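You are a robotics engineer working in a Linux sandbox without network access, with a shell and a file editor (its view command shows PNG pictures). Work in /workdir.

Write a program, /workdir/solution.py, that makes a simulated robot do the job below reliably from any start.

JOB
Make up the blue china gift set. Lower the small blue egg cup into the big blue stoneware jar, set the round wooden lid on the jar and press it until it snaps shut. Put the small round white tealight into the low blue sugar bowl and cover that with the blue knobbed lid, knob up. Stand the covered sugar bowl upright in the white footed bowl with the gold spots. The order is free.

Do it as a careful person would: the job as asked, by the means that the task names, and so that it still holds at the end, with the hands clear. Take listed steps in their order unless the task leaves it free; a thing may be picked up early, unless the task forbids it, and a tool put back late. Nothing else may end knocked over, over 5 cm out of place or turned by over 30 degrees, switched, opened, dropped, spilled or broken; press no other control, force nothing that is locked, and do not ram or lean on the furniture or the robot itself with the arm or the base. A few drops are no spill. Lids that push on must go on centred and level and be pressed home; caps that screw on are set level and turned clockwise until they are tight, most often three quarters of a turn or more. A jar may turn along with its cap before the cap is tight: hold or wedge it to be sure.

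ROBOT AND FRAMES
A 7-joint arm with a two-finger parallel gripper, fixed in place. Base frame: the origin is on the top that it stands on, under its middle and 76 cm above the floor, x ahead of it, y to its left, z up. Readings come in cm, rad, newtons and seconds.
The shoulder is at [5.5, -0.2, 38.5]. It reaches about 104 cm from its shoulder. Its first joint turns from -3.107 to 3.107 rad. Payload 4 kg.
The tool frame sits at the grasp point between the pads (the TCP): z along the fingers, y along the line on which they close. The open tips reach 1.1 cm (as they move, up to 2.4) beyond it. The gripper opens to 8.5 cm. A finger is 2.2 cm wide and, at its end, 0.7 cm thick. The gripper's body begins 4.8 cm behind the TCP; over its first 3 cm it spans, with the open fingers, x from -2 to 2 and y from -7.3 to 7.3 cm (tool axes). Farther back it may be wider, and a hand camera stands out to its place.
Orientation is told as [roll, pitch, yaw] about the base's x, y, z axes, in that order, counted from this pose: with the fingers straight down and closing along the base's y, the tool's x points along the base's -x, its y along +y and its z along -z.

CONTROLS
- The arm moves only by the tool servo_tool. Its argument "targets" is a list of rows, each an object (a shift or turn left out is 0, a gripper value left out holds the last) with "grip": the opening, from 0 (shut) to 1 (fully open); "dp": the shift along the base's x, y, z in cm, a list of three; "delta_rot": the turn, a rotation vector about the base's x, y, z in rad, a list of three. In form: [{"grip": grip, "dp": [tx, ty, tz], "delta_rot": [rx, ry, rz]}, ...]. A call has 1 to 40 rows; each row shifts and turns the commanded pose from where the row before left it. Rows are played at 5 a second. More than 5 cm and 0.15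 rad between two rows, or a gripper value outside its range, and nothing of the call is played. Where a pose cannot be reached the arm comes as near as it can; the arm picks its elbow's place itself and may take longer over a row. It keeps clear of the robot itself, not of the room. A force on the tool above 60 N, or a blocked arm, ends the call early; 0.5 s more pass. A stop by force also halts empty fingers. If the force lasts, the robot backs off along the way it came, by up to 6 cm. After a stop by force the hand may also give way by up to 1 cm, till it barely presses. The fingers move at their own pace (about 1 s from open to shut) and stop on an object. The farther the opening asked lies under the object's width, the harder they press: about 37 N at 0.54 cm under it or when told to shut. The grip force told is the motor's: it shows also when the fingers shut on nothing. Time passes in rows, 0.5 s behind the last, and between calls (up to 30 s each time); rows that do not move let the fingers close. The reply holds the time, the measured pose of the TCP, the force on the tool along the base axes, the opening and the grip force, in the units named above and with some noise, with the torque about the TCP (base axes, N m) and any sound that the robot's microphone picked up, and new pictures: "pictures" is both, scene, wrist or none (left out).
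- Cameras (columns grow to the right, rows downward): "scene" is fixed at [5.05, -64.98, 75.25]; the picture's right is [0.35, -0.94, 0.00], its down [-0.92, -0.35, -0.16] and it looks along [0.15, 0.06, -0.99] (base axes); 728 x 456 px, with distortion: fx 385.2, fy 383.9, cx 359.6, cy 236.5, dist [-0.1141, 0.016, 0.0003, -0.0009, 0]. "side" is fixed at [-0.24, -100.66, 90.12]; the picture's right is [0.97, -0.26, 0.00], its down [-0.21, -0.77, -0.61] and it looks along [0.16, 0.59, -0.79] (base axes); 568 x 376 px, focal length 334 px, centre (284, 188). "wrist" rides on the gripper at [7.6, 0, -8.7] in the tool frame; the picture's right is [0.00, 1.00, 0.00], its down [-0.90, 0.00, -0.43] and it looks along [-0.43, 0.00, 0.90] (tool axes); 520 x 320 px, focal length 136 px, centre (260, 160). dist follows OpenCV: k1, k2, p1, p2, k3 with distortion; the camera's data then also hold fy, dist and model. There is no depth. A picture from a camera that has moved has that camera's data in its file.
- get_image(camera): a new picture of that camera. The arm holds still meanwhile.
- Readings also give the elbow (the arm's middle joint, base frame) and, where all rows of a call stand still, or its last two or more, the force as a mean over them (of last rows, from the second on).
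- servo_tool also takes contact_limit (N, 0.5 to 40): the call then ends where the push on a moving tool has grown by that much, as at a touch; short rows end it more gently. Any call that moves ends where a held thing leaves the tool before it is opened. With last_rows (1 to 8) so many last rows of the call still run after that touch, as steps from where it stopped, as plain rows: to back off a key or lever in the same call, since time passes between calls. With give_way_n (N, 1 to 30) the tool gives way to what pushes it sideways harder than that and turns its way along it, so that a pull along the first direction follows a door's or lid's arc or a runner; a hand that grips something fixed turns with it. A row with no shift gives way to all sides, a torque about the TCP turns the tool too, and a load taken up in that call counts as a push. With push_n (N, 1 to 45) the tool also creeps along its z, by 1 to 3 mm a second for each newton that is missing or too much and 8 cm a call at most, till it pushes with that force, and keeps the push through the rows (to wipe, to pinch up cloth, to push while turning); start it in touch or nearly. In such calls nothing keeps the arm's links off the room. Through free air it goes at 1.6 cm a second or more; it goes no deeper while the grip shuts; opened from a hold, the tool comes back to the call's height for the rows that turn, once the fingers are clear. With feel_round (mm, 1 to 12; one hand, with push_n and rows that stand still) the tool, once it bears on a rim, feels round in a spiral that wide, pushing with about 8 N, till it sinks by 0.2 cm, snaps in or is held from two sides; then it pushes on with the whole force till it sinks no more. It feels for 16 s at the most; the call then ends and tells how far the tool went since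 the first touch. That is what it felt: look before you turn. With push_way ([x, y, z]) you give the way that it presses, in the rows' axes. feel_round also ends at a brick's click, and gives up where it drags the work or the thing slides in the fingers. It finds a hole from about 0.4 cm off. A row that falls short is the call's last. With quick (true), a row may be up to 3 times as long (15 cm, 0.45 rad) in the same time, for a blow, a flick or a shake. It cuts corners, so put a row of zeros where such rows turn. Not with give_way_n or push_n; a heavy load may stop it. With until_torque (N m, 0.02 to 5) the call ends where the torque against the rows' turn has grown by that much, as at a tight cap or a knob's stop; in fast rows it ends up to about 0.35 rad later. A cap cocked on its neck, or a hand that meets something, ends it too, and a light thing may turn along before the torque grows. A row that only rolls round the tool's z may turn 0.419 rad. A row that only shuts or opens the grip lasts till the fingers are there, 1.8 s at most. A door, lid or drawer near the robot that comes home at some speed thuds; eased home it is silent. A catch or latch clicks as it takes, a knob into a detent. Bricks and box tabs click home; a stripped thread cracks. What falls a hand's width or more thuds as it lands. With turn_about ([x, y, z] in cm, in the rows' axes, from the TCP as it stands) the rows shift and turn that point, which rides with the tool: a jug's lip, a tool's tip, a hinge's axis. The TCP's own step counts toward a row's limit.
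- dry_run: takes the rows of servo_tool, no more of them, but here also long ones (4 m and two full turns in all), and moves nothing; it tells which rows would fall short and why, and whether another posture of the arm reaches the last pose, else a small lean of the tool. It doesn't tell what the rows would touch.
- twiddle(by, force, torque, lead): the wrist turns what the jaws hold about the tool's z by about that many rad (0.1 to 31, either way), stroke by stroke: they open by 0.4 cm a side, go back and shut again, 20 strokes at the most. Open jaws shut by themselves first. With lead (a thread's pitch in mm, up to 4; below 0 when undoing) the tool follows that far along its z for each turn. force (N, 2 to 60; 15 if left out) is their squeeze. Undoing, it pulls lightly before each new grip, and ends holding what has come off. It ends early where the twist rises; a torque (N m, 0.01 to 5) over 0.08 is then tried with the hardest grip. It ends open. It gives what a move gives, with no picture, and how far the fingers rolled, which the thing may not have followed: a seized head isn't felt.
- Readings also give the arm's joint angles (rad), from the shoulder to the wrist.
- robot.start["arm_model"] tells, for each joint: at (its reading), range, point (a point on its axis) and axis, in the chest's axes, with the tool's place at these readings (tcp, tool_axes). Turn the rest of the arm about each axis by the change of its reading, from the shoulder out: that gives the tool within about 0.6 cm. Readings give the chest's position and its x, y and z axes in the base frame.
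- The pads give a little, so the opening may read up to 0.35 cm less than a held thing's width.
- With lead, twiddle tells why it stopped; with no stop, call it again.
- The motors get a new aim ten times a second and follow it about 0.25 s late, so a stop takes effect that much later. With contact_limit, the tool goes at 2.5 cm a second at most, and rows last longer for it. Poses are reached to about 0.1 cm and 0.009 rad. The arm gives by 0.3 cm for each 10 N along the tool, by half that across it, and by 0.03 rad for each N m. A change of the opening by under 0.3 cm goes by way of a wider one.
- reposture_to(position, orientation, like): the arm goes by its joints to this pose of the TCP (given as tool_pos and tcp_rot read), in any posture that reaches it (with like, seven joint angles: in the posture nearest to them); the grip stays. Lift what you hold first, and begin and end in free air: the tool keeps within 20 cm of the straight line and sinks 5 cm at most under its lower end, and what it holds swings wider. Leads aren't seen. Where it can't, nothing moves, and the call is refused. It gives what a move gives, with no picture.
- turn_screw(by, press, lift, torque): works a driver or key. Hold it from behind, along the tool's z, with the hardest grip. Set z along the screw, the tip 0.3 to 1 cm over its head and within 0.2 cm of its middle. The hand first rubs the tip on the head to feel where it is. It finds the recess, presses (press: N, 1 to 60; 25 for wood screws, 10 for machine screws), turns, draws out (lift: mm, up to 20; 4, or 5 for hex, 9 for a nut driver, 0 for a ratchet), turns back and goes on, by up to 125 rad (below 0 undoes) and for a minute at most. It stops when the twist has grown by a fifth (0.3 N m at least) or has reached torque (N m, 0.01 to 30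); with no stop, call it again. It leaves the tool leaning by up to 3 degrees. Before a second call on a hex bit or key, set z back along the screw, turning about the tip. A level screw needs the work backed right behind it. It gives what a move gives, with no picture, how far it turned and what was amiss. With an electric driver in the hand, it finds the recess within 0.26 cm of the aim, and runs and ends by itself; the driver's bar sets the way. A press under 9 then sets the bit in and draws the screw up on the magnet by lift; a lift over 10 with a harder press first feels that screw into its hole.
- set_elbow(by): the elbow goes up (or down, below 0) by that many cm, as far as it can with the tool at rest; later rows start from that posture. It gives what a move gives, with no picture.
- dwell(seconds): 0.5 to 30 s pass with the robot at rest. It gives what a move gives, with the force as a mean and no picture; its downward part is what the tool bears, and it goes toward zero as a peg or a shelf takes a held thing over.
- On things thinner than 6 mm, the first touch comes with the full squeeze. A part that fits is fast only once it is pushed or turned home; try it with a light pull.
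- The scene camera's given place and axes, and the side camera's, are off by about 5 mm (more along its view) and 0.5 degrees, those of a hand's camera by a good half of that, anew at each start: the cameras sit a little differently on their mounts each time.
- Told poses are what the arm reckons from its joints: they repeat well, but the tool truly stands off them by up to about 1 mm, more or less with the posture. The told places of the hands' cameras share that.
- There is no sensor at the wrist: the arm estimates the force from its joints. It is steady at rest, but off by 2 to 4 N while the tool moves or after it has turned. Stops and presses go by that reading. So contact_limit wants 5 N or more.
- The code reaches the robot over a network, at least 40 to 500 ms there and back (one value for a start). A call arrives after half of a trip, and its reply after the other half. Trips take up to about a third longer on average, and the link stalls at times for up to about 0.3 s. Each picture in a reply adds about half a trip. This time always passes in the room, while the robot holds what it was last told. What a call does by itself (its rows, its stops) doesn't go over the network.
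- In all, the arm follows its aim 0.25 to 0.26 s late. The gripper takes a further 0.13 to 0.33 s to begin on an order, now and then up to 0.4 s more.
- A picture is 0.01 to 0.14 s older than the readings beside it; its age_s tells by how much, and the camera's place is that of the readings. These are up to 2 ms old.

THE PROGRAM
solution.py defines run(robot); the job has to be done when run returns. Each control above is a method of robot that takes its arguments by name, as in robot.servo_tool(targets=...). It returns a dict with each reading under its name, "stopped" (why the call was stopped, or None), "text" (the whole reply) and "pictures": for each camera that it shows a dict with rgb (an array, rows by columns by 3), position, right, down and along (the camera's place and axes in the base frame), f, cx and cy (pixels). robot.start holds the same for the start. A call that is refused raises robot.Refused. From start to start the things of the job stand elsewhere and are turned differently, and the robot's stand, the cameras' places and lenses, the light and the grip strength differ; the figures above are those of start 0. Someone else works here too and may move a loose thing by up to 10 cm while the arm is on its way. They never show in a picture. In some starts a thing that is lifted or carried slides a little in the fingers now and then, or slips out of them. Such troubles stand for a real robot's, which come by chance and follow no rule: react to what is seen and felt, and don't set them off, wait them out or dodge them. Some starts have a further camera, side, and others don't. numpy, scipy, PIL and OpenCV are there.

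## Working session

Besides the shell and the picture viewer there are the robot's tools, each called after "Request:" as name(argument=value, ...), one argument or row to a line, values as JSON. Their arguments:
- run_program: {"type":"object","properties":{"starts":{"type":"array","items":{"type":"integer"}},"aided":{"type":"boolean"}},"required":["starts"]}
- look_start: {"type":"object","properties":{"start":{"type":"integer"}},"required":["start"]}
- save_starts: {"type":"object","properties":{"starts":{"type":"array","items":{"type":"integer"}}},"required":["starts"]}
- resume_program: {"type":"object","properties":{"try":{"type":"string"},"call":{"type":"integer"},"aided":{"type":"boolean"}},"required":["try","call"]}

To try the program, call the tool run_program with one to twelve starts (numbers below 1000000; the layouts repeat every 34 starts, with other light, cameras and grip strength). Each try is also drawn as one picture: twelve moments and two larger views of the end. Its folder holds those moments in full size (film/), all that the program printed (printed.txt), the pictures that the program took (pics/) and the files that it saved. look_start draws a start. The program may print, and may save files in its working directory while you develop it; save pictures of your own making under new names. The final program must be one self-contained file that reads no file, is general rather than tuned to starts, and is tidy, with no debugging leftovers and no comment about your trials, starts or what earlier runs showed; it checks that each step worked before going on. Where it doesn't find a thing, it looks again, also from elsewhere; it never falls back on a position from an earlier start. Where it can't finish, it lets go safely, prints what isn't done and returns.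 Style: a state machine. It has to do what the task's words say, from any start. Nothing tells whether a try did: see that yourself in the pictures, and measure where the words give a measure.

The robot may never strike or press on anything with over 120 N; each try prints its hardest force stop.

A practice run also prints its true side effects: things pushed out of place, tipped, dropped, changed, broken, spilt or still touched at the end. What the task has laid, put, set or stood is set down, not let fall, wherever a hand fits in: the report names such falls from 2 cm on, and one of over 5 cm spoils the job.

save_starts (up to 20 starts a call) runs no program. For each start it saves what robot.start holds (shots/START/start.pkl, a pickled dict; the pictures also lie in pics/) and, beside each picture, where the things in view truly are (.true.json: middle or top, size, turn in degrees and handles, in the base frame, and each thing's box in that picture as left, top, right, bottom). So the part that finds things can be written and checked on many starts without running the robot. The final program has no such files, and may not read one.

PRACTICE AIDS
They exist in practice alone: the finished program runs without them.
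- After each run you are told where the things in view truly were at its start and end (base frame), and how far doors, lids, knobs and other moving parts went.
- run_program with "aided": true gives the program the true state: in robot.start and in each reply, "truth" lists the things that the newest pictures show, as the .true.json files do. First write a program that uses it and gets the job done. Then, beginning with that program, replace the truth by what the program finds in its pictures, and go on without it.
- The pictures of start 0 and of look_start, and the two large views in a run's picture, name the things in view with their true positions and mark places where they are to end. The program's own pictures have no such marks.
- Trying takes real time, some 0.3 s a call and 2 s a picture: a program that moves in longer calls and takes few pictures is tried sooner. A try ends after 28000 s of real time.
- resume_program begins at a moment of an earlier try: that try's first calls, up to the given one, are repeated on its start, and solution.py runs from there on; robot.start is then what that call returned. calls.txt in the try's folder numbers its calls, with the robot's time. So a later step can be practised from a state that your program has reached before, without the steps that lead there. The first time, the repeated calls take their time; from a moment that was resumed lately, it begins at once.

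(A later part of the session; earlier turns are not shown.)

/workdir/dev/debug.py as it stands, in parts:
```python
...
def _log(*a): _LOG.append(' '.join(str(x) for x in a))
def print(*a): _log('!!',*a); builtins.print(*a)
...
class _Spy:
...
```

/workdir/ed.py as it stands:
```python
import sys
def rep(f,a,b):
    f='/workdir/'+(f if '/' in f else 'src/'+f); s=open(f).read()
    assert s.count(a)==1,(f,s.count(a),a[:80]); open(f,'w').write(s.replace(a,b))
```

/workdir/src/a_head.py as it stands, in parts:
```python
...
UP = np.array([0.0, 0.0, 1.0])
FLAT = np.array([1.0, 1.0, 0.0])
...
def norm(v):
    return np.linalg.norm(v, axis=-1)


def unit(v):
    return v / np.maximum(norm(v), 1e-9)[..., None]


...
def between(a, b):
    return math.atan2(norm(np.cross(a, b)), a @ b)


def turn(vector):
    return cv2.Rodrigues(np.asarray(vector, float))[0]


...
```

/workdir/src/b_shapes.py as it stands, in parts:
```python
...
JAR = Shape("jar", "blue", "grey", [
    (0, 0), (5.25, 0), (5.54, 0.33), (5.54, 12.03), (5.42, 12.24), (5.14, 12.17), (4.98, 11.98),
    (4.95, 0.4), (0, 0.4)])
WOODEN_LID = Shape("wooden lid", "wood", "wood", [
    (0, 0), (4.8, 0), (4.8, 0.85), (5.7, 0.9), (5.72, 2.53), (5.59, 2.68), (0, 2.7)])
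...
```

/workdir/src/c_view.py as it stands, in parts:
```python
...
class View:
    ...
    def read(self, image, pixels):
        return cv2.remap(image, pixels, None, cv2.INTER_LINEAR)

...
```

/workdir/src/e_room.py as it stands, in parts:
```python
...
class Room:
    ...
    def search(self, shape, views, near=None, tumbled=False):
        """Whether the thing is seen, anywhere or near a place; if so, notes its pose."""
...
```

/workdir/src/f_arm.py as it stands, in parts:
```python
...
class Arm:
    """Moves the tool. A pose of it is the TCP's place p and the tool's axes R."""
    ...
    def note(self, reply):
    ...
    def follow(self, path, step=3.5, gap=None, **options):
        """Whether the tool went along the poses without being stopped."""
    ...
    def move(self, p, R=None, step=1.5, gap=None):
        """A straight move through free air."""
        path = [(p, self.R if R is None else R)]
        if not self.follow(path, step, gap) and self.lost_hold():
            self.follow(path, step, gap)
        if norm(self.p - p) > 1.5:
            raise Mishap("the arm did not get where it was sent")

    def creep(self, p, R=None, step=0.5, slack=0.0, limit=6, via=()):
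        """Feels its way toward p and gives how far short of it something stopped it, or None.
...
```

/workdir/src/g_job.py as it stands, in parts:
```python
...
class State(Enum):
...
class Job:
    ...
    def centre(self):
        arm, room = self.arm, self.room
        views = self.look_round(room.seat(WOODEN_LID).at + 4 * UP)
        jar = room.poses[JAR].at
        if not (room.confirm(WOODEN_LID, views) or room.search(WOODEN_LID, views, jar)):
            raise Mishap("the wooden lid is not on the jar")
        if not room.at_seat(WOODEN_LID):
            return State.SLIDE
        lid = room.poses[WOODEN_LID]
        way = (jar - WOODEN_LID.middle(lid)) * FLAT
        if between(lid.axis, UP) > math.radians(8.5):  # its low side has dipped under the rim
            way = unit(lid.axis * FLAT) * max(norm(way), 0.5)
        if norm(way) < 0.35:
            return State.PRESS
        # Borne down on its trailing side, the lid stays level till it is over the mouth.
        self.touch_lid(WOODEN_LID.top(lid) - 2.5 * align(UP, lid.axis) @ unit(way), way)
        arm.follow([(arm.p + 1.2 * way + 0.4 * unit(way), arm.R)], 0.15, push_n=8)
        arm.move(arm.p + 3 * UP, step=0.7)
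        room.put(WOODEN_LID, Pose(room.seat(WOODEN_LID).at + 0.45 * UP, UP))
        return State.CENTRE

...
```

View /workdir/v/a.png

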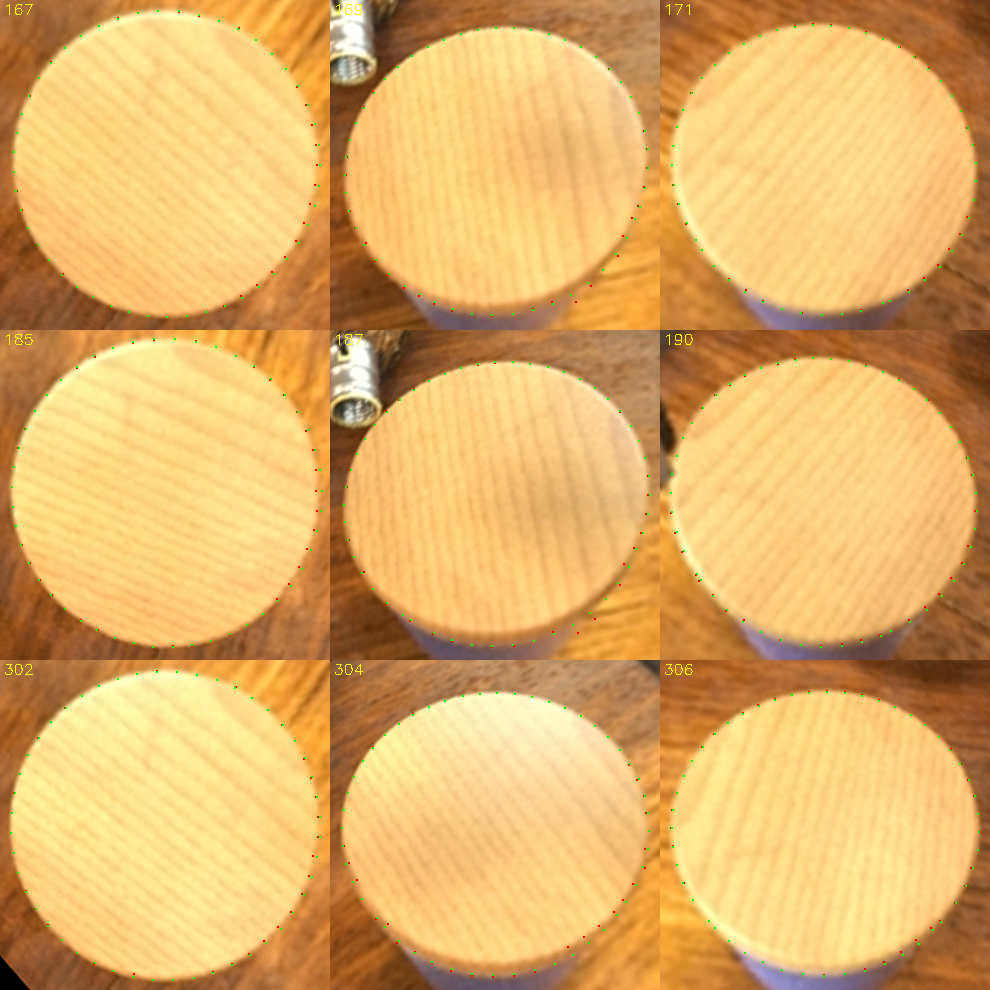

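```bash
cd /workdir && cat > t25.py <<'EOF'
import glob,re
for d in sorted(glob.glob('runs/01[89]*')+glob.glob('runs/02[0-46]*')):
    try: L=open(d+'/log.txt').read().split('\n')
    except: continue
    out=[]
    for i,l in enumerate(L):
        if l.startswith('== PRESS'):
            c=[x for x in L[:i] if 'wooden lid [' in x][-1]; m=[x for x in L[:i] if 'misfit' in x][-1]
            j=next(k for k in range(i+1,len(L)) if L[k].startswith('=='))
            F=[float(re.search(r'F \[.*?, .*?, (.*?)\]',x).group(1)) for x in L[i:j] if ' F [' in x]
            out.append('tilt %s true %s %s Fmax %.0f snap %s'%(re.search(r'tilt (\S+)',c).group(1),c.split()[-1],m.strip()[6:],max(F),any('snap' in x for x in L[i:j])))
    print(d[5:],sum(l.startswith('== CENTRE') for l in L),' || '.join(out))
EOF
python t25.py; sed -n '/== CENTRE/,$p' runs/024_start40/log.txt | cut -c1-170; ls src; cat mk.sh
```

```text
018_start10 2 tilt 1.0 true 0  [ 2.29 -0.17  4.06] Fmax 18 snap True
018_start11 2 tilt 0.9 true 0  [0.12 0.06 1.86] Fmax 20 snap True
018_start12 2 tilt 1.2 true 0  [ 1.92 -0.06  1.47] Fmax 18 snap True
018_start2 2 tilt 6.5 true 6  [ 3.45 -0.23 13.96] Fmax 16 snap True
018_start4 2 tilt 6.9 true 7  [ 2.11 -0.1   4.02] Fmax 18 snap True
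018_start5 2 tilt 0.5 true 0  [ 2.88 -0.39  9.15] Fmax 19 snap True
018_start6 2 tilt 1.2 true 0  [ 2.64 -0.57  5.63] Fmax 20 snap True
018_start7 2 tilt 6.5 true 6  [ 2.41 -0.35  9.5 ] Fmax 20 snap True
018_start8 2 tilt 0.8 true 0  [ 3.22 -0.38 12.72] Fmax 23 snap True
018_start9 2 tilt 4.6 true 6  [ 2.72 -0.4   8.95] Fmax 18 snap True
019_start13 2 tilt 6.5 true 6  [ 2.89 -0.58  8.22] Fmax 18 snap True
019_start14 2 tilt 5.9 true 6  [ 2.39 -0.44  6.77] Fmax 16 snap True
019_start15 2 tilt 1.1 true 0  [ 2.45 -0.13  5.91] Fmax 18 snap True
019_start16 0 
019_start17 2 tilt 1.2 true 0  [ 2.27 -0.03  1.91] Fmax 20 snap True
019_start18 0 
019_start19 2 tilt 1.0 true 0  [ 2.89 -0.39 11.46] Fmax 17 snap True
019_start20 2 tilt 1.4 true 0  [ 2.69 -0.66  6.11] Fmax 19 snap True
019_start21 0 
019_start22 2 tilt 0.8 true 0  [ 2.62 -0.5   8.13] Fmax 20 snap True
020_start16 2 tilt 1.1 true 0  [1.44 0.1  1.13] Fmax 21 snap True
020_start18 2 tilt 7.0 true 7  [ 2.82 -0.49  7.21] Fmax 27 snap True
020_start21 2 tilt 1.2 true 0  [1.57 0.25 2.  ] Fmax 19 snap True
020_start23 2 tilt 7.1 true 7  [1.91 0.15 0.75] Fmax 16 snap True
020_start24 2 tilt 0.8 true 0  [ 2.37 -0.2   7.33] Fmax 17 snap True
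020_start25 2 tilt 1.4 true 0  [2.39 0.21 7.56] Fmax 23 snap True
020_start26 2 tilt 6.8 true 7  [1.82 0.32 1.52] Fmax 16 snap True
020_start29 2 tilt 1.3 true 0  [1.71 0.17 1.21] Fmax 16 snap True
020_start31 2 tilt 5.6 true 6  [1.6  0.14 1.27] Fmax 21 snap True
020_start32 2 tilt 0.9 true 0  [2.56 0.53 6.47] Fmax 18 snap True
020_start33 2 tilt 0.8 true 0  [1.91 0.09 0.91] Fmax 21 snap True
021_start0 0 
021_start1 0 
021_start10 2 tilt 0.8 true 0  [ 2.14 -0.25  2.3 ] Fmax 19 snap True
021_start14 2 tilt 0.7 true 0  [2.65 0.2  7.71] Fmax 21 snap True
021_start3 2 tilt 7.0 true 7  [ 1.98 -0.04  0.31] Fmax 18 snap True
021_start7 2 tilt 0.9 true 0  [ 0.1  -0.04  2.13] Fmax 21 snap True
022_start0 0 
022_start1 0 
022_start10 0 
== CENTRE wooden lid cpu 30
     #128 servo 4  t 248.6 [39.22, 0.37, 24.41] F [2.4, -1.2, -0.3] gap 3.72  
   pic 47 wrist
     #130 servo 3  t 250.0 [42.37, 6.98, 23.83] F [1.6, -2.4, -0.6] gap 3.72  
   pic 48 wrist
     #132 servo 4  t 251.6 [42.55, -6.28, 23.7] F [0.4, -0.3, -1.4] gap 3.72  
   pic 49 wrist
   confirm True merit 0.67 view 1.00 wooden lid [46.15  2.57 13.51] tilt 0.8 | err [-0.15  0.07 -0.09] true tilt 0
     #134 servo 8  t 254.4 [45.33, 4.93, 20.41] F [2.0, -1.6, -0.4] gap 4.24  
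   pic 50 wrist
   missing False merit 0.51 view 0.88 wooden lid [46.15  2.57 13.51] tilt 0.8 | err [-0.15  0.07 -0.09] true tilt 0
     #136 servo 21 L t 258.8 [45.34, 4.96, 17.08] F [-1.1, 2.5, 0.7] gap 4.24 in row 18: the force on the tool changed 
     #137 servo 21  t 263.6 [46.36, 1.98, 16.63] F [-1.7, 1.3, 0.7] gap 4.24  
     #138 servo 5  t 265.2 [46.33, 1.98, 19.63] F [0.5, 1.6, -1.2] gap 4.24  
== CENTRE wooden lid cpu 30
     #139 servo 3  t 266.5 [44.09, 7.47, 23.66] F [-1.1, 0.0, 1.5] gap 4.24  
   pic 51 wrist
     #141 servo 3  t 267.8 [54.0, 8.07, 23.62] F [-1.8, 0.4, -0.3] gap 4.24  
   pic 52 wrist
     #143 servo 5  t 269.6 [40.25, 2.28, 23.68] F [0.2, 1.6, 0.0] gap 4.24  
   pic 53 wrist
   confirm True merit 0.85 view 1.00 wooden lid [46.95  0.31 12.73] tilt 1.2 | err [-0.05  0.01  0.03] true tilt 0
== PRESS wooden lid cpu 31
     #145 servo 3  t 271.2 [47.09, 0.43, 20.18] F [-1.6, 1.5, 0.6] gap 4.24  
   pic 54 wrist
   missing False merit 0.62 view 0.81 wooden lid [46.95  0.31 12.73] tilt 1.2 | err [-0.05  0.01  0.03] true tilt 0
     #147 servo 24 L t 276.6 [46.83, 0.52, 16.24] F [1.2, -1.0, 1.1] gap 4.24 in row 23: the force on the tool changed {'heard': 'snap'}
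     #148 servo 2  t 277.6 [46.87, 0.52, 16.23] F [-1.1, -2.0, 10.0] gap 4.28  
     #149 servo 2  t 279.4 [46.86, 0.51, 16.23] F [-3.6, -1.5, 18.6] gap 4.24  
     #150 servo 6  t 280.2 [47.04, 0.48, 16.36] F [0.8, -0.1, 0.2] gap 4.2 in row 1: the held thing left the tool;  
     #151 servo 6  t 281.9 [46.79, 0.56, 20.24] F [0.7, 0.7, -1.1] gap 4.2  
== CHECK wooden lid cpu 31
     #152 servo 3  t 283.2 [47.11, 8.01, 21.45] F [2.1, -0.8, 0.1] gap 4.2  
   pic 55 wrist
     #154 servo 3  t 284.6 [56.89, 4.56, 21.59] F [1.8, 0.1, 0.0] gap 4.2  
   pic 56 wrist
     #156 servo 5  t 286.3 [40.96, 4.91, 21.54] F [2.2, 0.5, -1.1] gap 4.2  
   pic 57 wrist
   follow_up unseen ['jar'] stale []
   confirm True merit 0.82 view 1.00 wooden lid [46.92  0.28 12.71] tilt 1.1 | err [-0.08 -0.02  0.01] true tilt 0
   misfit [0.12 0.01 1.12]
== CHOOSE wooden lid cpu 31
== FINISH wooden lid cpu 31
     #158 servo 4  t 288.2 [40.97, 4.94, 29.04] F [0.5, 1.1, -1.0] gap 4.2  
     #159 repos 0  t 294.1 [43.57, 5.31, 29.96] F [2.2, -1.3, -1.0] gap 4.2  
     #160 servo 1  t 295.5 [43.58, 5.3, 30.04] F [1.4, -0.8, -1.7] gap 8.52  
!! The gift set is made up.
mount [ 0.09 -0.34  0.23 -0.   -0.01 -0.  ]
a_head.py
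b_shapes.py
c_view.py
d_fit.py
e_room.py
f_arm.py
g_job.py
#!/bin/sh
# mk.sh [debug]: builds solution.py from src/
cd /workdir; cat src/[a-g]_*.py > solution.py; for x in "$@"; do cat dev/$x.py >> solution.py; done; python -c "import solution"Traceback (most recent call last):
  File "/workdir/t25.py", line 8, in <module>
    c=[x for x in L[:i] if 'wooden lid [' in x][-1]; m=[x for x in L[:i] if 'misfit' in x][-1]
                                                       ~~~~~~~~~~~~~~~~~~~~~~~~~~~~~~~~~~~^^^^
IndexError: list index out of range
```

```bash
cd /workdir && for r in 020_start18 020_start23 018_start4; do echo $r; sed -n '/== CENTRE/,/== CHECK wooden/p' runs/$r/log.txt | grep -v "pic \|missing" | cut -c1-150 | awk 'NR==5||NR==7||NR==8||NR>=14'; done; cat dev/debug.py; cat dev/lidonly.py; for d in runs/025_* runs/027_*; do echo -n "$(basename $d):$(wc -l < $d/calls.txt) "; done
```

```text
020_start18
   confirm True merit 0.77 view 1.00 wooden lid [43.59  5.05 13.57] tilt 0.0 | err [-0.01  0.05 -0.03] true tilt 0
     #136 servo 21 L t 257.9 [42.69, 7.26, 17.16] F [1.2, -0.2, -0.3] gap 4.24 in row 18: the force on the tool changed 
     #137 servo 23  t 263.1 [43.93, 4.39, 17.13] F [1.3, 3.2, 6.8] gap 4.28  
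   confirm True merit 0.90 view 1.00 wooden lid [44.4   2.89 13.2 ] tilt 7.0 | err [-0.    0.09  0.  ] true tilt 7
== PRESS wooden lid cpu 25
     #145 servo 2  t 272.0 [44.15, 3.93, 20.84] F [1.1, 2.6, -2.0] gap 4.24  
     #147 servo 24 L t 277.0 [44.12, 3.97, 17.1] F [-1.0, 0.1, 0.4] gap 4.24 in row 21: the force on the tool changed 
     #148 servo 2  t 278.0 [44.17, 3.77, 16.71] F [-0.5, 1.5, 1.0] gap 4.24  
     #149 servo 2  t 279.0 [44.15, 3.55, 16.38] F [-1.7, -0.2, 1.8] gap 4.24  
     #150 servo 2  t 280.0 [44.26, 3.55, 16.3] F [-3.1, 1.8, 8.2] gap 4.24  
     #151 servo 2  t 281.1 [44.27, 3.52, 16.16] F [-3.2, 6.0, 13.2] gap 4.28  {'heard': 'snap'}
     #152 servo 2  t 283.0 [44.43, 3.51, 16.03] F [-1.5, 4.8, 14.4] gap 5.0  
     #153 servo 2  t 284.8 [44.42, 3.45, 16.14] F [-5.9, 2.4, 27.0] gap 4.32  
     #154 servo 6  t 286.2 [44.16, 3.24, 16.41] F [1.5, 2.7, 0.2] gap 4.2 in row 4: the held thing left the tool;  
     #155 servo 6  t 288.1 [44.4, 3.47, 20.15] F [-0.8, 0.7, 0.6] gap 4.2  
== CHECK wooden lid cpu 25
020_start23
   confirm True merit 0.81 view 1.00 wooden lid [ 44.66 -37.7   13.59] tilt 0.5 | err [-0.04 -0.   -0.01] true tilt 0
     #136 servo 21 L t 296.4 [45.8, -35.45, 17.15] F [1.2, 1.3, 1.7] gap 4.25 in row 20: the force on the tool changed 
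     #137 servo 22  t 301.6 [44.62, -38.32, 17.12] F [2.1, 2.7, 6.4] gap 4.29  
   confirm True merit 0.93 view 1.00 wooden lid [ 43.75 -39.83  13.22] tilt 7.1 | err [-0.05 -0.03  0.02] true tilt 7
== PRESS wooden lid cpu 26
     #145 servo 3  t 310.9 [44.41, -39.01, 20.58] F [1.1, 0.9, -0.9] gap 4.25  
     #147 servo 23 L t 316.6 [44.37, -39.01, 17.04] F [-1.2, -0.2, 1.2] gap 4.25 in row 22: the force on the tool changed 
     #148 servo 2  t 317.7 [44.39, -39.03, 17.02] F [-1.7, 2.7, 7.0] gap 4.29  
     #149 servo 2  t 318.9 [44.18, -39.37, 16.38] F [-0.9, 0.9, -0.3] gap 4.25  {'heard': 'snap'}
     #150 servo 2  t 320.1 [44.19, -39.36, 16.29] F [-1.1, 1.4, 5.4] gap 4.29  
     #151 servo 2  t 322.1 [44.3, -39.42, 16.04] F [-0.2, 0.3, 5.8] gap 5.62  
     #152 servo 2  t 323.3 [44.11, -39.33, 16.26] F [-6.0, 4.1, 16.4] gap 4.37  
     #153 servo 6  t 324.7 [44.19, -39.27, 16.55] F [-1.4, 0.2, -0.9] gap 4.22 in row 4: the held thing left the tool;  
     #154 servo 6  t 326.7 [44.12, -39.3, 20.21] F [-0.9, -0.8, -0.6] gap 4.22  
== CHECK wooden lid cpu 26
018_start4
   confirm True merit 0.73 view 1.00 wooden lid [49.38 10.77 13.51] tilt 0.7 | err [-0.02  0.17 -0.09] true tilt 0
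     #160 servo 21 L t 272.2 [48.48, 13.13, 17.16] F [-2.0, 0.3, 0.9] gap 4.24 in row 19: the force on the tool changed 
     #161 servo 21  t 277.0 [49.55, 10.49, 17.22] F [-2.3, 5.2, 9.8] gap 4.33  
   confirm True merit 0.88 view 1.00 wooden lid [50.13  8.71 13.15] tilt 6.9 | err [ 0.03  0.11 -0.05] true tilt 7
== PRESS wooden lid cpu 35
     #169 servo 3  t 285.6 [50.25, 9.69, 20.51] F [0.1, 1.7, 1.2] gap 4.24  
     #171 servo 23 L t 290.4 [50.28, 9.72, 17.12] F [-2.9, -3.6, 1.0] gap 4.24 in row 20: the force on the tool changed 
     #172 servo 2  t 291.4 [50.4, 9.68, 17.04] F [-2.7, -2.8, 5.9] gap 4.33  
     #173 servo 2  t 293.6 [50.32, 9.28, 16.31] F [-0.2, -2.2, 0.4] gap 4.2  {'heard': 'snap'}
     #174 servo 2  t 294.6 [50.32, 9.32, 16.18] F [-1.4, -2.5, 5.9] gap 4.24  
     #175 servo 2  t 295.6 [50.35, 9.32, 16.16] F [-2.9, -2.8, 11.9] gap 4.33  
     #176 servo 2  t 296.6 [50.37, 9.31, 16.15] F [-3.5, -3.5, 17.5] gap 4.37  
     #177 servo 6  t 297.8 [50.3, 9.3, 16.46] F [-0.1, -2.8, -0.1] gap 4.2 in row 4: the held thing left the tool;  
     #178 servo 6  t 299.6 [50.31, 9.35, 20.16] F [-1.6, -0.7, 0.9] gap 4.2  
== CHECK wooden lid cpu 35


# ======== development harness (not part of the final program)
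import pickle, time, traceback, builtins
np.set_printoptions(precision=2, suppress=True, linewidth=200)
_TN={'blue egg cup':EGG_CUP,'stoneware jar':JAR,'lid':WOODEN_LID,'tealight':TEALIGHT,'sugar bowl':SUGAR_BOWL,'sugar bowl lid':KNOB_LID,'footed bowl':FOOTED_BOWL}
_LOG=[]; _PICS=[]; _T={}; _CALLS=[]
def _log(*a): _LOG.append(' '.join(str(x) for x in a))
def print(*a): _log('!!',*a); builtins.print(*a)
def _cmp(shape,pose):
    m=pose.at+pose.axis*(shape.height/2 if shape is not TEALIGHT else .85); t=_T.get(shape)
    return '%s %s tilt %.1f'%(shape.name,m,np.degrees(between(pose.axis,UP)))+(' | err %s true tilt %s'%(m-t['centre'],t['tilt']) if t else '')
class _Spy:
    def __init__(s,r): s.r=r; s.Refused=r.Refused; s.start=r.start; s.note(r.start); _CALLS.append(('start',{},r.start))
    def note(s,rep):
        for t in rep.get('truth') or []:
            if t['name'] in _TN: _T[_TN[t['name']]]=t
    def __getattr__(s,n):
        def f(**k):
            rep=getattr(s.r,n)(**k); s.note(rep); _CALLS.append((n,k,rep))
            if n=='get_image': _log('   pic',len(_PICS),k['camera'])
            else:
                ex={a:b for a,b in rep.items() if a in('heard',) or 'reach' in a or 'short' in a}
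                _log('     #%d'%(len(_CALLS)-1),n[:5],len(k.get('targets',[])),'L' if 'contact_limit' in k else '','t',rep['time_s'],rep['tool_pos'],'F',rep['ft_force'],'gap',rep['finger_gap'],(rep['stopped'] or '')[8:48],ex or '')
            return rep
        return f
def _wrap(cls,n,after=None,before=None):
    f=getattr(cls,n)
    def g(s,*a,**k):
        if before: before(s,*a,**k)
        r=f(s,*a,**k)
        if after: after(s,r,*a,**k)
        return r
    setattr(cls,n,g)
for _s in State:
    if _s is not State.END: _wrap(Job,_s.name.lower(),before=lambda j,_s=_s:_log('==',_s.name,j.thing and j.thing.name,'cpu %.0f'%time.process_time()))
_wrap(Job,'locate',before=lambda j,sh:_log(' = locate',sh.name))
def _m(r,sh,v): return 'merit %.2f view %.2f '%(merit(sh,r.poses[sh],v,r.besides(sh)),r.in_view(sh,v))+_cmp(sh,r.poses[sh]) if sh in r.poses else sh.name
for _n in ('confirm','search'): _wrap(Room,_n,lambda r,res,sh,v,*a,_n=_n,**k:(res or traceback.extract_stack()[-3].name!='follow_up') and _log('  ',_n,res,_m(r,sh,v)))
_wrap(Room,'missing',lambda r,res,sh,v:(res or traceback.extract_stack()[-3].name!='follow_up') and _log('   missing',res,_m(r,sh,v)))
_wrap(Room,'follow_up',lambda r,res,v,*a:_log('   follow_up unseen',[s.name for s in res],'stale',[s.name for s in r.besides(*a) if s in _T and norm((s.middle(r.poses[s])-_T[s]['centre'])[:2])>1.5]))
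_wrap(Job,'view',lambda j,v,c,p:_PICS.append((str(len(_PICS)),c,p,j.arm.p,j.arm.R,list(_T.values()),j.arm.gap)))
_wrap(Job,'plan_grasp',lambda j,r,f:_log('   plan',r[1],'att',j.arm.attitude(r[1],r[2]),'fallen' if f else ''))
_wrap(Job,'plan_pinch',lambda j,r:_log('   pinch',r))
_wrap(Job,'check',lambda j,r:_log('   misfit',np.array(j.room.misfit(j.thing))*[1,1,57.3]))
def run(robot):
    job=Job(_Spy(robot))
    try: job.run()
    except Exception: print(traceback.format_exc()[-900:])
    finally:
        _log('mount',job.mount)
        open('log.txt','w').write('\n'.join(_LOG)+'\n'); pickle.dump(_PICS,open('log.pkl','wb')); pickle.dump(job.mount,open('mount.pkl','wb')); pickle.dump(_CALLS,open('calls.pkl','wb'))

_done=Job.done
Job.done=lambda s,t:_done(s,t) if t is WOODEN_LID else True
025_start50:159 025_start51:184 025_start52:160 025_start53:163 025_start54:182 025_start55:173 025_start56:161 025_start57:162 025_start58:187 025_start59:171 025_start60:413 025_start61:162 027_start62:274 027_start63:182 027_start64:163 027_start65:162 027_start66:164 027_start67:163 027_start68:184 027_start69:166 027_start70:163 027_start71:161 027_start72:161 027_start73:190 
```

```bash
cd /workdir && cat > dev/exp1.py <<'EOF'

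def run(robot):
    spy=_Spy(robot); arm=Arm(spy)
    def tr(tag):
        spy.get_image(camera='wrist'); _log(tag,'lid-jar',np.array(_T[WOODEN_LID]['centre'])-_T[JAR]['centre'],_T[WOODEN_LID]['tilt'],'jar',_T[JAR]['centre'],_T[JAR]['tilt'])
    tr('start'); _log(arm.p,arm.R,arm.gap); _log(_T[WOODEN_LID])
    axis=np.array([-.005,-.135,.99])
    arm.creep(arm.p-3.8*UP,arm.R,.2,slack=1.1,limit=5); tr('touch'); idle=arm.force[2]
    for _ in range(8):
        arm.move(arm.p - 0.35 * UP + (not arm.snapped) * 1.5 * axis * FLAT, step=0.2); tr('step')
        if arm.force[2] - idle > (15 if arm.snapped else 30): break
    arm.move(arm.p+4*UP,step=.7); tr('end')
    builtins.print('\n'.join(l for l in _LOG if 'pic' not in l))
EOF
./mk.sh debug exp1
```

```text
(no output)
```

Request:
resume_program(
  try="027_start62",
  call=146,
  aided=true,
)

```text
start 62: the program ran to its end; ended at 319 s after 18 calls; force stops 0; side effects: none; picture: runs/028_start62/film.png
truly, at the start (base frame, cm): blue egg cup middle [5.0, 25.7, 3.1], turned 95.0 degrees; stoneware jar middle [49.7, 8.2, 6.1], turned 146.0 degrees; tealight middle [57.5, -5.4, 0.9], turned 127.0 degrees; sugar bowl middle [71.8, 22.9, 3.3], turned 89.0 degrees; sugar bowl lid middle [55.8, 24.3, 1.8], turned -25.0 degrees; footed bowl middle [76.3, 2.2, 3.4], turned 180.0 degrees; woven basket middle [42.8, -16.9, 8.7], turned -180.0 degrees; lid middle [35.0, 20.0, 1.4], turned 180.0 degrees; plastic wrap middle [57.9, -16.3, 3.8]; driftwood lamp middle [30.7, 1.1, 4.3], turned 88.0 degrees; espresso cup middle [57.9, -15.2, 3.7], turned 180.0 degrees
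truly, at the end (base frame, cm): blue egg cup middle [50.9, 9.5, 3.5], turned -175.0 degrees; stoneware jar middle [49.7, 8.1, 6.1], turned 146.0 degrees; tealight middle [76.0, 2.1, 4.7], turned -132.0 degrees; sugar bowl middle [76.3, 2.2, 6.3], turned 69.0 degrees; sugar bowl lid middle [76.1, 2.5, 10.7], turned -56.0 degrees; footed bowl middle [76.3, 2.2, 3.4], turned -180.0 degrees; lid middle [49.7, 8.3, 13.3], turned 179.0 degrees; lamp switch middle [33.6, 1.9, 4.7], slid to 0.0 (shut 0.0, open 0.7); driftwood lamp middle [30.7, 1.1, 4.3], turned 88.0 degrees; woven basket middle [42.8, -16.9, 8.7], turned -180.0 degrees; towel tassel middle [34.7, -10.2, 2.2]; plastic wrap middle [57.9, -16.3, 3.8]; espresso cup middle [57.9, -15.2, 3.7], turned 180.0 degrees; towel tassel middle [34.2, -11.4, 1.8]; fringed towel middle [42.5, -16.2, 2.0], its own corners [[48.6, -22.1, 2.3], [36.3, -22.2, 1.6], [36.4, -22.9, 3.7], [48.6, -22.5, 3.3]], 26% lying open; square saucer middle [57.8, -16.3, 0.7], turned -178.0 degrees
truly, parts that move: parcel scale tare button slides from 0 (shut) to 2 (open) mm: -0 at the start, -0 to -0 on the way, -0 at the end; purse flap turns from 0 (shut) to 165 (open) degrees: 165 at the start, 165 to 165 on the way, 165 at the end; right long flap turns from 0 (shut) to 150 (open) degrees: 104 at the start, 104 to 104 on the way, 104 at the end; far short flap turns from 0 (shut) to 150 (open) degrees: 104 at the start, 104 to 104 on the way, 104 at the end; lamp switch slides from 0 (shut) to 7 (open) mm: 0 at the start, 0 to 0 on the way, 0 at the end
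start lid-jar [0.  0.2 7.2] 7 jar [49.7, 8.2, 6.1] 0
[49.77  9.6  20.87] [[-0.03 -1.   -0.  ]
 [-1.    0.03  0.  ]
 [ 0.    0.   -1.  ]] 4.25
{'name': 'lid', 'centre': [49.7, 8.4, 13.3], 'size': [11.5, 11.5, 2.7], 'yaw': 179.0, 'tilt': 7, 'foot_top_z': [11.1, 15.4]}
     #2 servo 20 L t 303.8 [49.85, 9.58, 17.16] F [-0.6, -0.5, 3.3] gap 4.25  
touch lid-jar [0.  0.1 7.2] 7 jar [49.7, 8.2, 6.1] 0
     #4 servo 3  t 305.4 [49.95, 9.49, 17.1] F [0.2, 1.6, 6.8] gap 4.29  
step lid-jar [0.  0.1 7.2] 7 jar [49.7, 8.2, 6.1] 0
     #6 servo 3  t 307.6 [50.02, 9.48, 17.05] F [0.4, 3.4, 11.1] gap 4.29  
step lid-jar [0.  0.1 7.2] 7 jar [49.7, 8.2, 6.1] 0
     #8 servo 3  t 309.2 [50.07, 9.47, 17.03] F [0.2, 5.9, 18.8] gap 4.36  
step lid-jar [0.  0.2 7.2] 7 jar [49.7, 8.2, 6.1] 0
     #10 servo 3  t 310.8 [50.1, 9.45, 17.0] F [-1.5, 8.3, 25.2] gap 4.44  
step lid-jar [0.  0.1 7.1] 7 jar [49.7, 8.2, 6.1] 0
     #12 servo 3  t 313.0 [50.09, 9.42, 16.98] F [-3.1, 10.8, 31.3] gap 4.4  
step lid-jar [0.  0.1 7.1] 7 jar [49.7, 8.2, 6.1] 0
     #14 servo 3  t 314.6 [50.11, 9.38, 16.97] F [-3.0, 13.1, 38.4] gap 4.49  
step lid-jar [0.1 0.2 7.1] 7 jar [49.7, 8.1, 6.1] 0
     #16 servo 6  t 316.4 [49.92, 8.76, 17.03] F [-0.1, -3.5, 1.2] gap 4.16 in row 4: the held thing left the tool;  
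     #17 servo 6  t 319.0 [50.19, 9.43, 20.9] F [1.0, -1.4, -0.9] gap 4.16  
end lid-jar [0.  0.2 7.2] 7 jar [49.7, 8.1, 6.1] 0
```

```bash
cd /workdir && cat > dev/exp1.py <<'EOF'

def run(robot):
    spy=_Spy(robot); arm=Arm(spy); p0,R0=arm.p.copy(),arm.R.copy()
    def tr(tag):
        spy.get_image(camera='wrist'); _log(tag,'lid-jar',np.array(_T[WOODEN_LID]['centre'])-_T[JAR]['centre'],_T[WOODEN_LID]['tilt'],_T[WOODEN_LID]['yaw'],'jar',_T[JAR]['centre'],_T[JAR]['yaw'])
        return _T[WOODEN_LID]['tilt']<2
    low=unit(np.array([-.005,-.135,0]))
    def touch(off): arm.move(p0-off*low,R0); arm.creep(arm.p-4.2*UP,arm.R,.2,slack=1.6,limit=5)
    def drag(): touch(1.2); arm.follow([(arm.p+1.0*low,arm.R)],.15,push_n=8)
    def twist(): touch(0); arm.follow([(arm.p+k*low,turn(UP*a)@arm.R) for a,k in((.2,.15),(-.2,.35),(0,.45))],.6,push_n=8)
    def feel(): touch(0); arm.note(spy.servo_tool(targets=[{}]*3,push_n=15,feel_round=5)); _log(arm.reply['text'][:300])
    for v in ORDER:
        locals()[v](); arm.move(arm.p+3*UP,step=.7)
        if tr(v): break
    builtins.print('\n'.join(l for l in _LOG if 'pic' not in l))
ORDER=['drag','twist','feel']
EOF
./mk.sh debug exp1
```

```text
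(no output)
```

Request:
resume_program(
  try="027_start62",
  call=146,
  aided=true,
)

```text
start 62: the program ran to its end; ended at 310 s after 5 calls; force stops 0; side effects: none; picture: runs/029_start62/film.png
truly, at the start (base frame, cm): blue egg cup middle [5.0, 25.7, 3.1], turned 95.0 degrees; stoneware jar middle [49.7, 8.2, 6.1], turned 146.0 degrees; tealight middle [57.5, -5.4, 0.9], turned 127.0 degrees; sugar bowl middle [71.8, 22.9, 3.3], turned 89.0 degrees; sugar bowl lid middle [55.8, 24.3, 1.8], turned -25.0 degrees; footed bowl middle [76.3, 2.2, 3.4], turned 180.0 degrees; woven basket middle [42.8, -16.9, 8.7], turned -180.0 degrees; lid middle [35.0, 20.0, 1.4], turned 180.0 degrees; plastic wrap middle [57.9, -16.3, 3.8]; driftwood lamp middle [30.7, 1.1, 4.3], turned 88.0 degrees; espresso cup middle [57.9, -15.2, 3.7], turned 180.0 degrees
truly, at the end (base frame, cm): stoneware jar middle [49.7, 8.2, 6.1], turned 146.0 degrees; sugar bowl middle [76.3, 2.2, 6.3], turned 69.0 degrees; sugar bowl lid middle [76.1, 2.5, 10.7], turned -56.0 degrees; footed bowl middle [76.3, 2.2, 3.4], turned -180.0 degrees; lid middle [49.7, 8.1, 12.7], turned 177.0 degrees; lamp switch middle [33.6, 1.9, 4.7], slid to 0.0 (shut 0.0, open 0.7); driftwood lamp middle [30.7, 1.1, 4.3], turned 88.0 degrees; towel tassel middle [34.7, -10.2, 2.2]; woven basket middle [42.8, -16.9, 8.7], turned -180.0 degrees; plastic wrap middle [57.9, -16.3, 3.8]; towel tassel middle [34.2, -11.4, 1.8]; espresso cup middle [57.9, -15.2, 3.7], turned 180.0 degrees; fringed towel middle [42.5, -16.2, 2.0], its own corners [[48.6, -22.1, 2.3], [36.3, -22.2, 1.6], [36.4, -22.9, 3.7], [48.6, -22.5, 3.3]], 26% lying open; towel tassel middle [33.7, -13.1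, 2.0]; square saucer middle [57.8, -16.3, 0.7], turned -178.0 degrees; round wooden tray middle [42.0, -16.7, 1.1], turned 180.0 degrees
truly, parts that move: lamp switch slides from 0 (shut) to 7 (open) mm: 0 at the start, 0 to 0 on the way, 0 at the end
     #1 servo 1  t 299.7 [49.82, 10.81, 20.79] F [-1.2, -0.1, 0.8] gap 4.25  
     #2 servo 22 L t 304.7 [49.86, 10.77, 17.31] F [0.1, -0.1, 0.9] gap 4.25 in row 21: the force on the tool changed 
     #3 servo 7  t 306.8 [49.78, 9.91, 16.27] F [-1.3, 2.8, 7.3] gap 4.25  
     #4 servo 5  t 309.2 [49.75, 9.77, 18.93] F [1.2, 0.6, -1.0] gap 4.25  {'heard': 'snap'}
drag lid-jar [ 0.  -0.1  6.6] 0 177.0 jar [49.7, 8.2, 6.1] 146.0
```

```bash
cd /workdir && cat > e_tmp.py <<'EOF'
from ed import rep
rep('g_job.py','''        if between(lid.axis, UP) > math.radians(8.5):  # its low side has dipped under the rim
            way = unit(lid.axis * FLAT) * max(norm(way), 0.5)
''','''        if between(lid.axis, UP) > math.radians(3.5 if self.visits[State.CENTRE] < 4 else 8.5):
            way = unit(lid.axis * FLAT) * max(norm(way), 0.5)  # its high side hangs on the rim
''')
EOF
python e_tmp.py && ./mk.sh debug lidonly
```

```text
(no output)
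```

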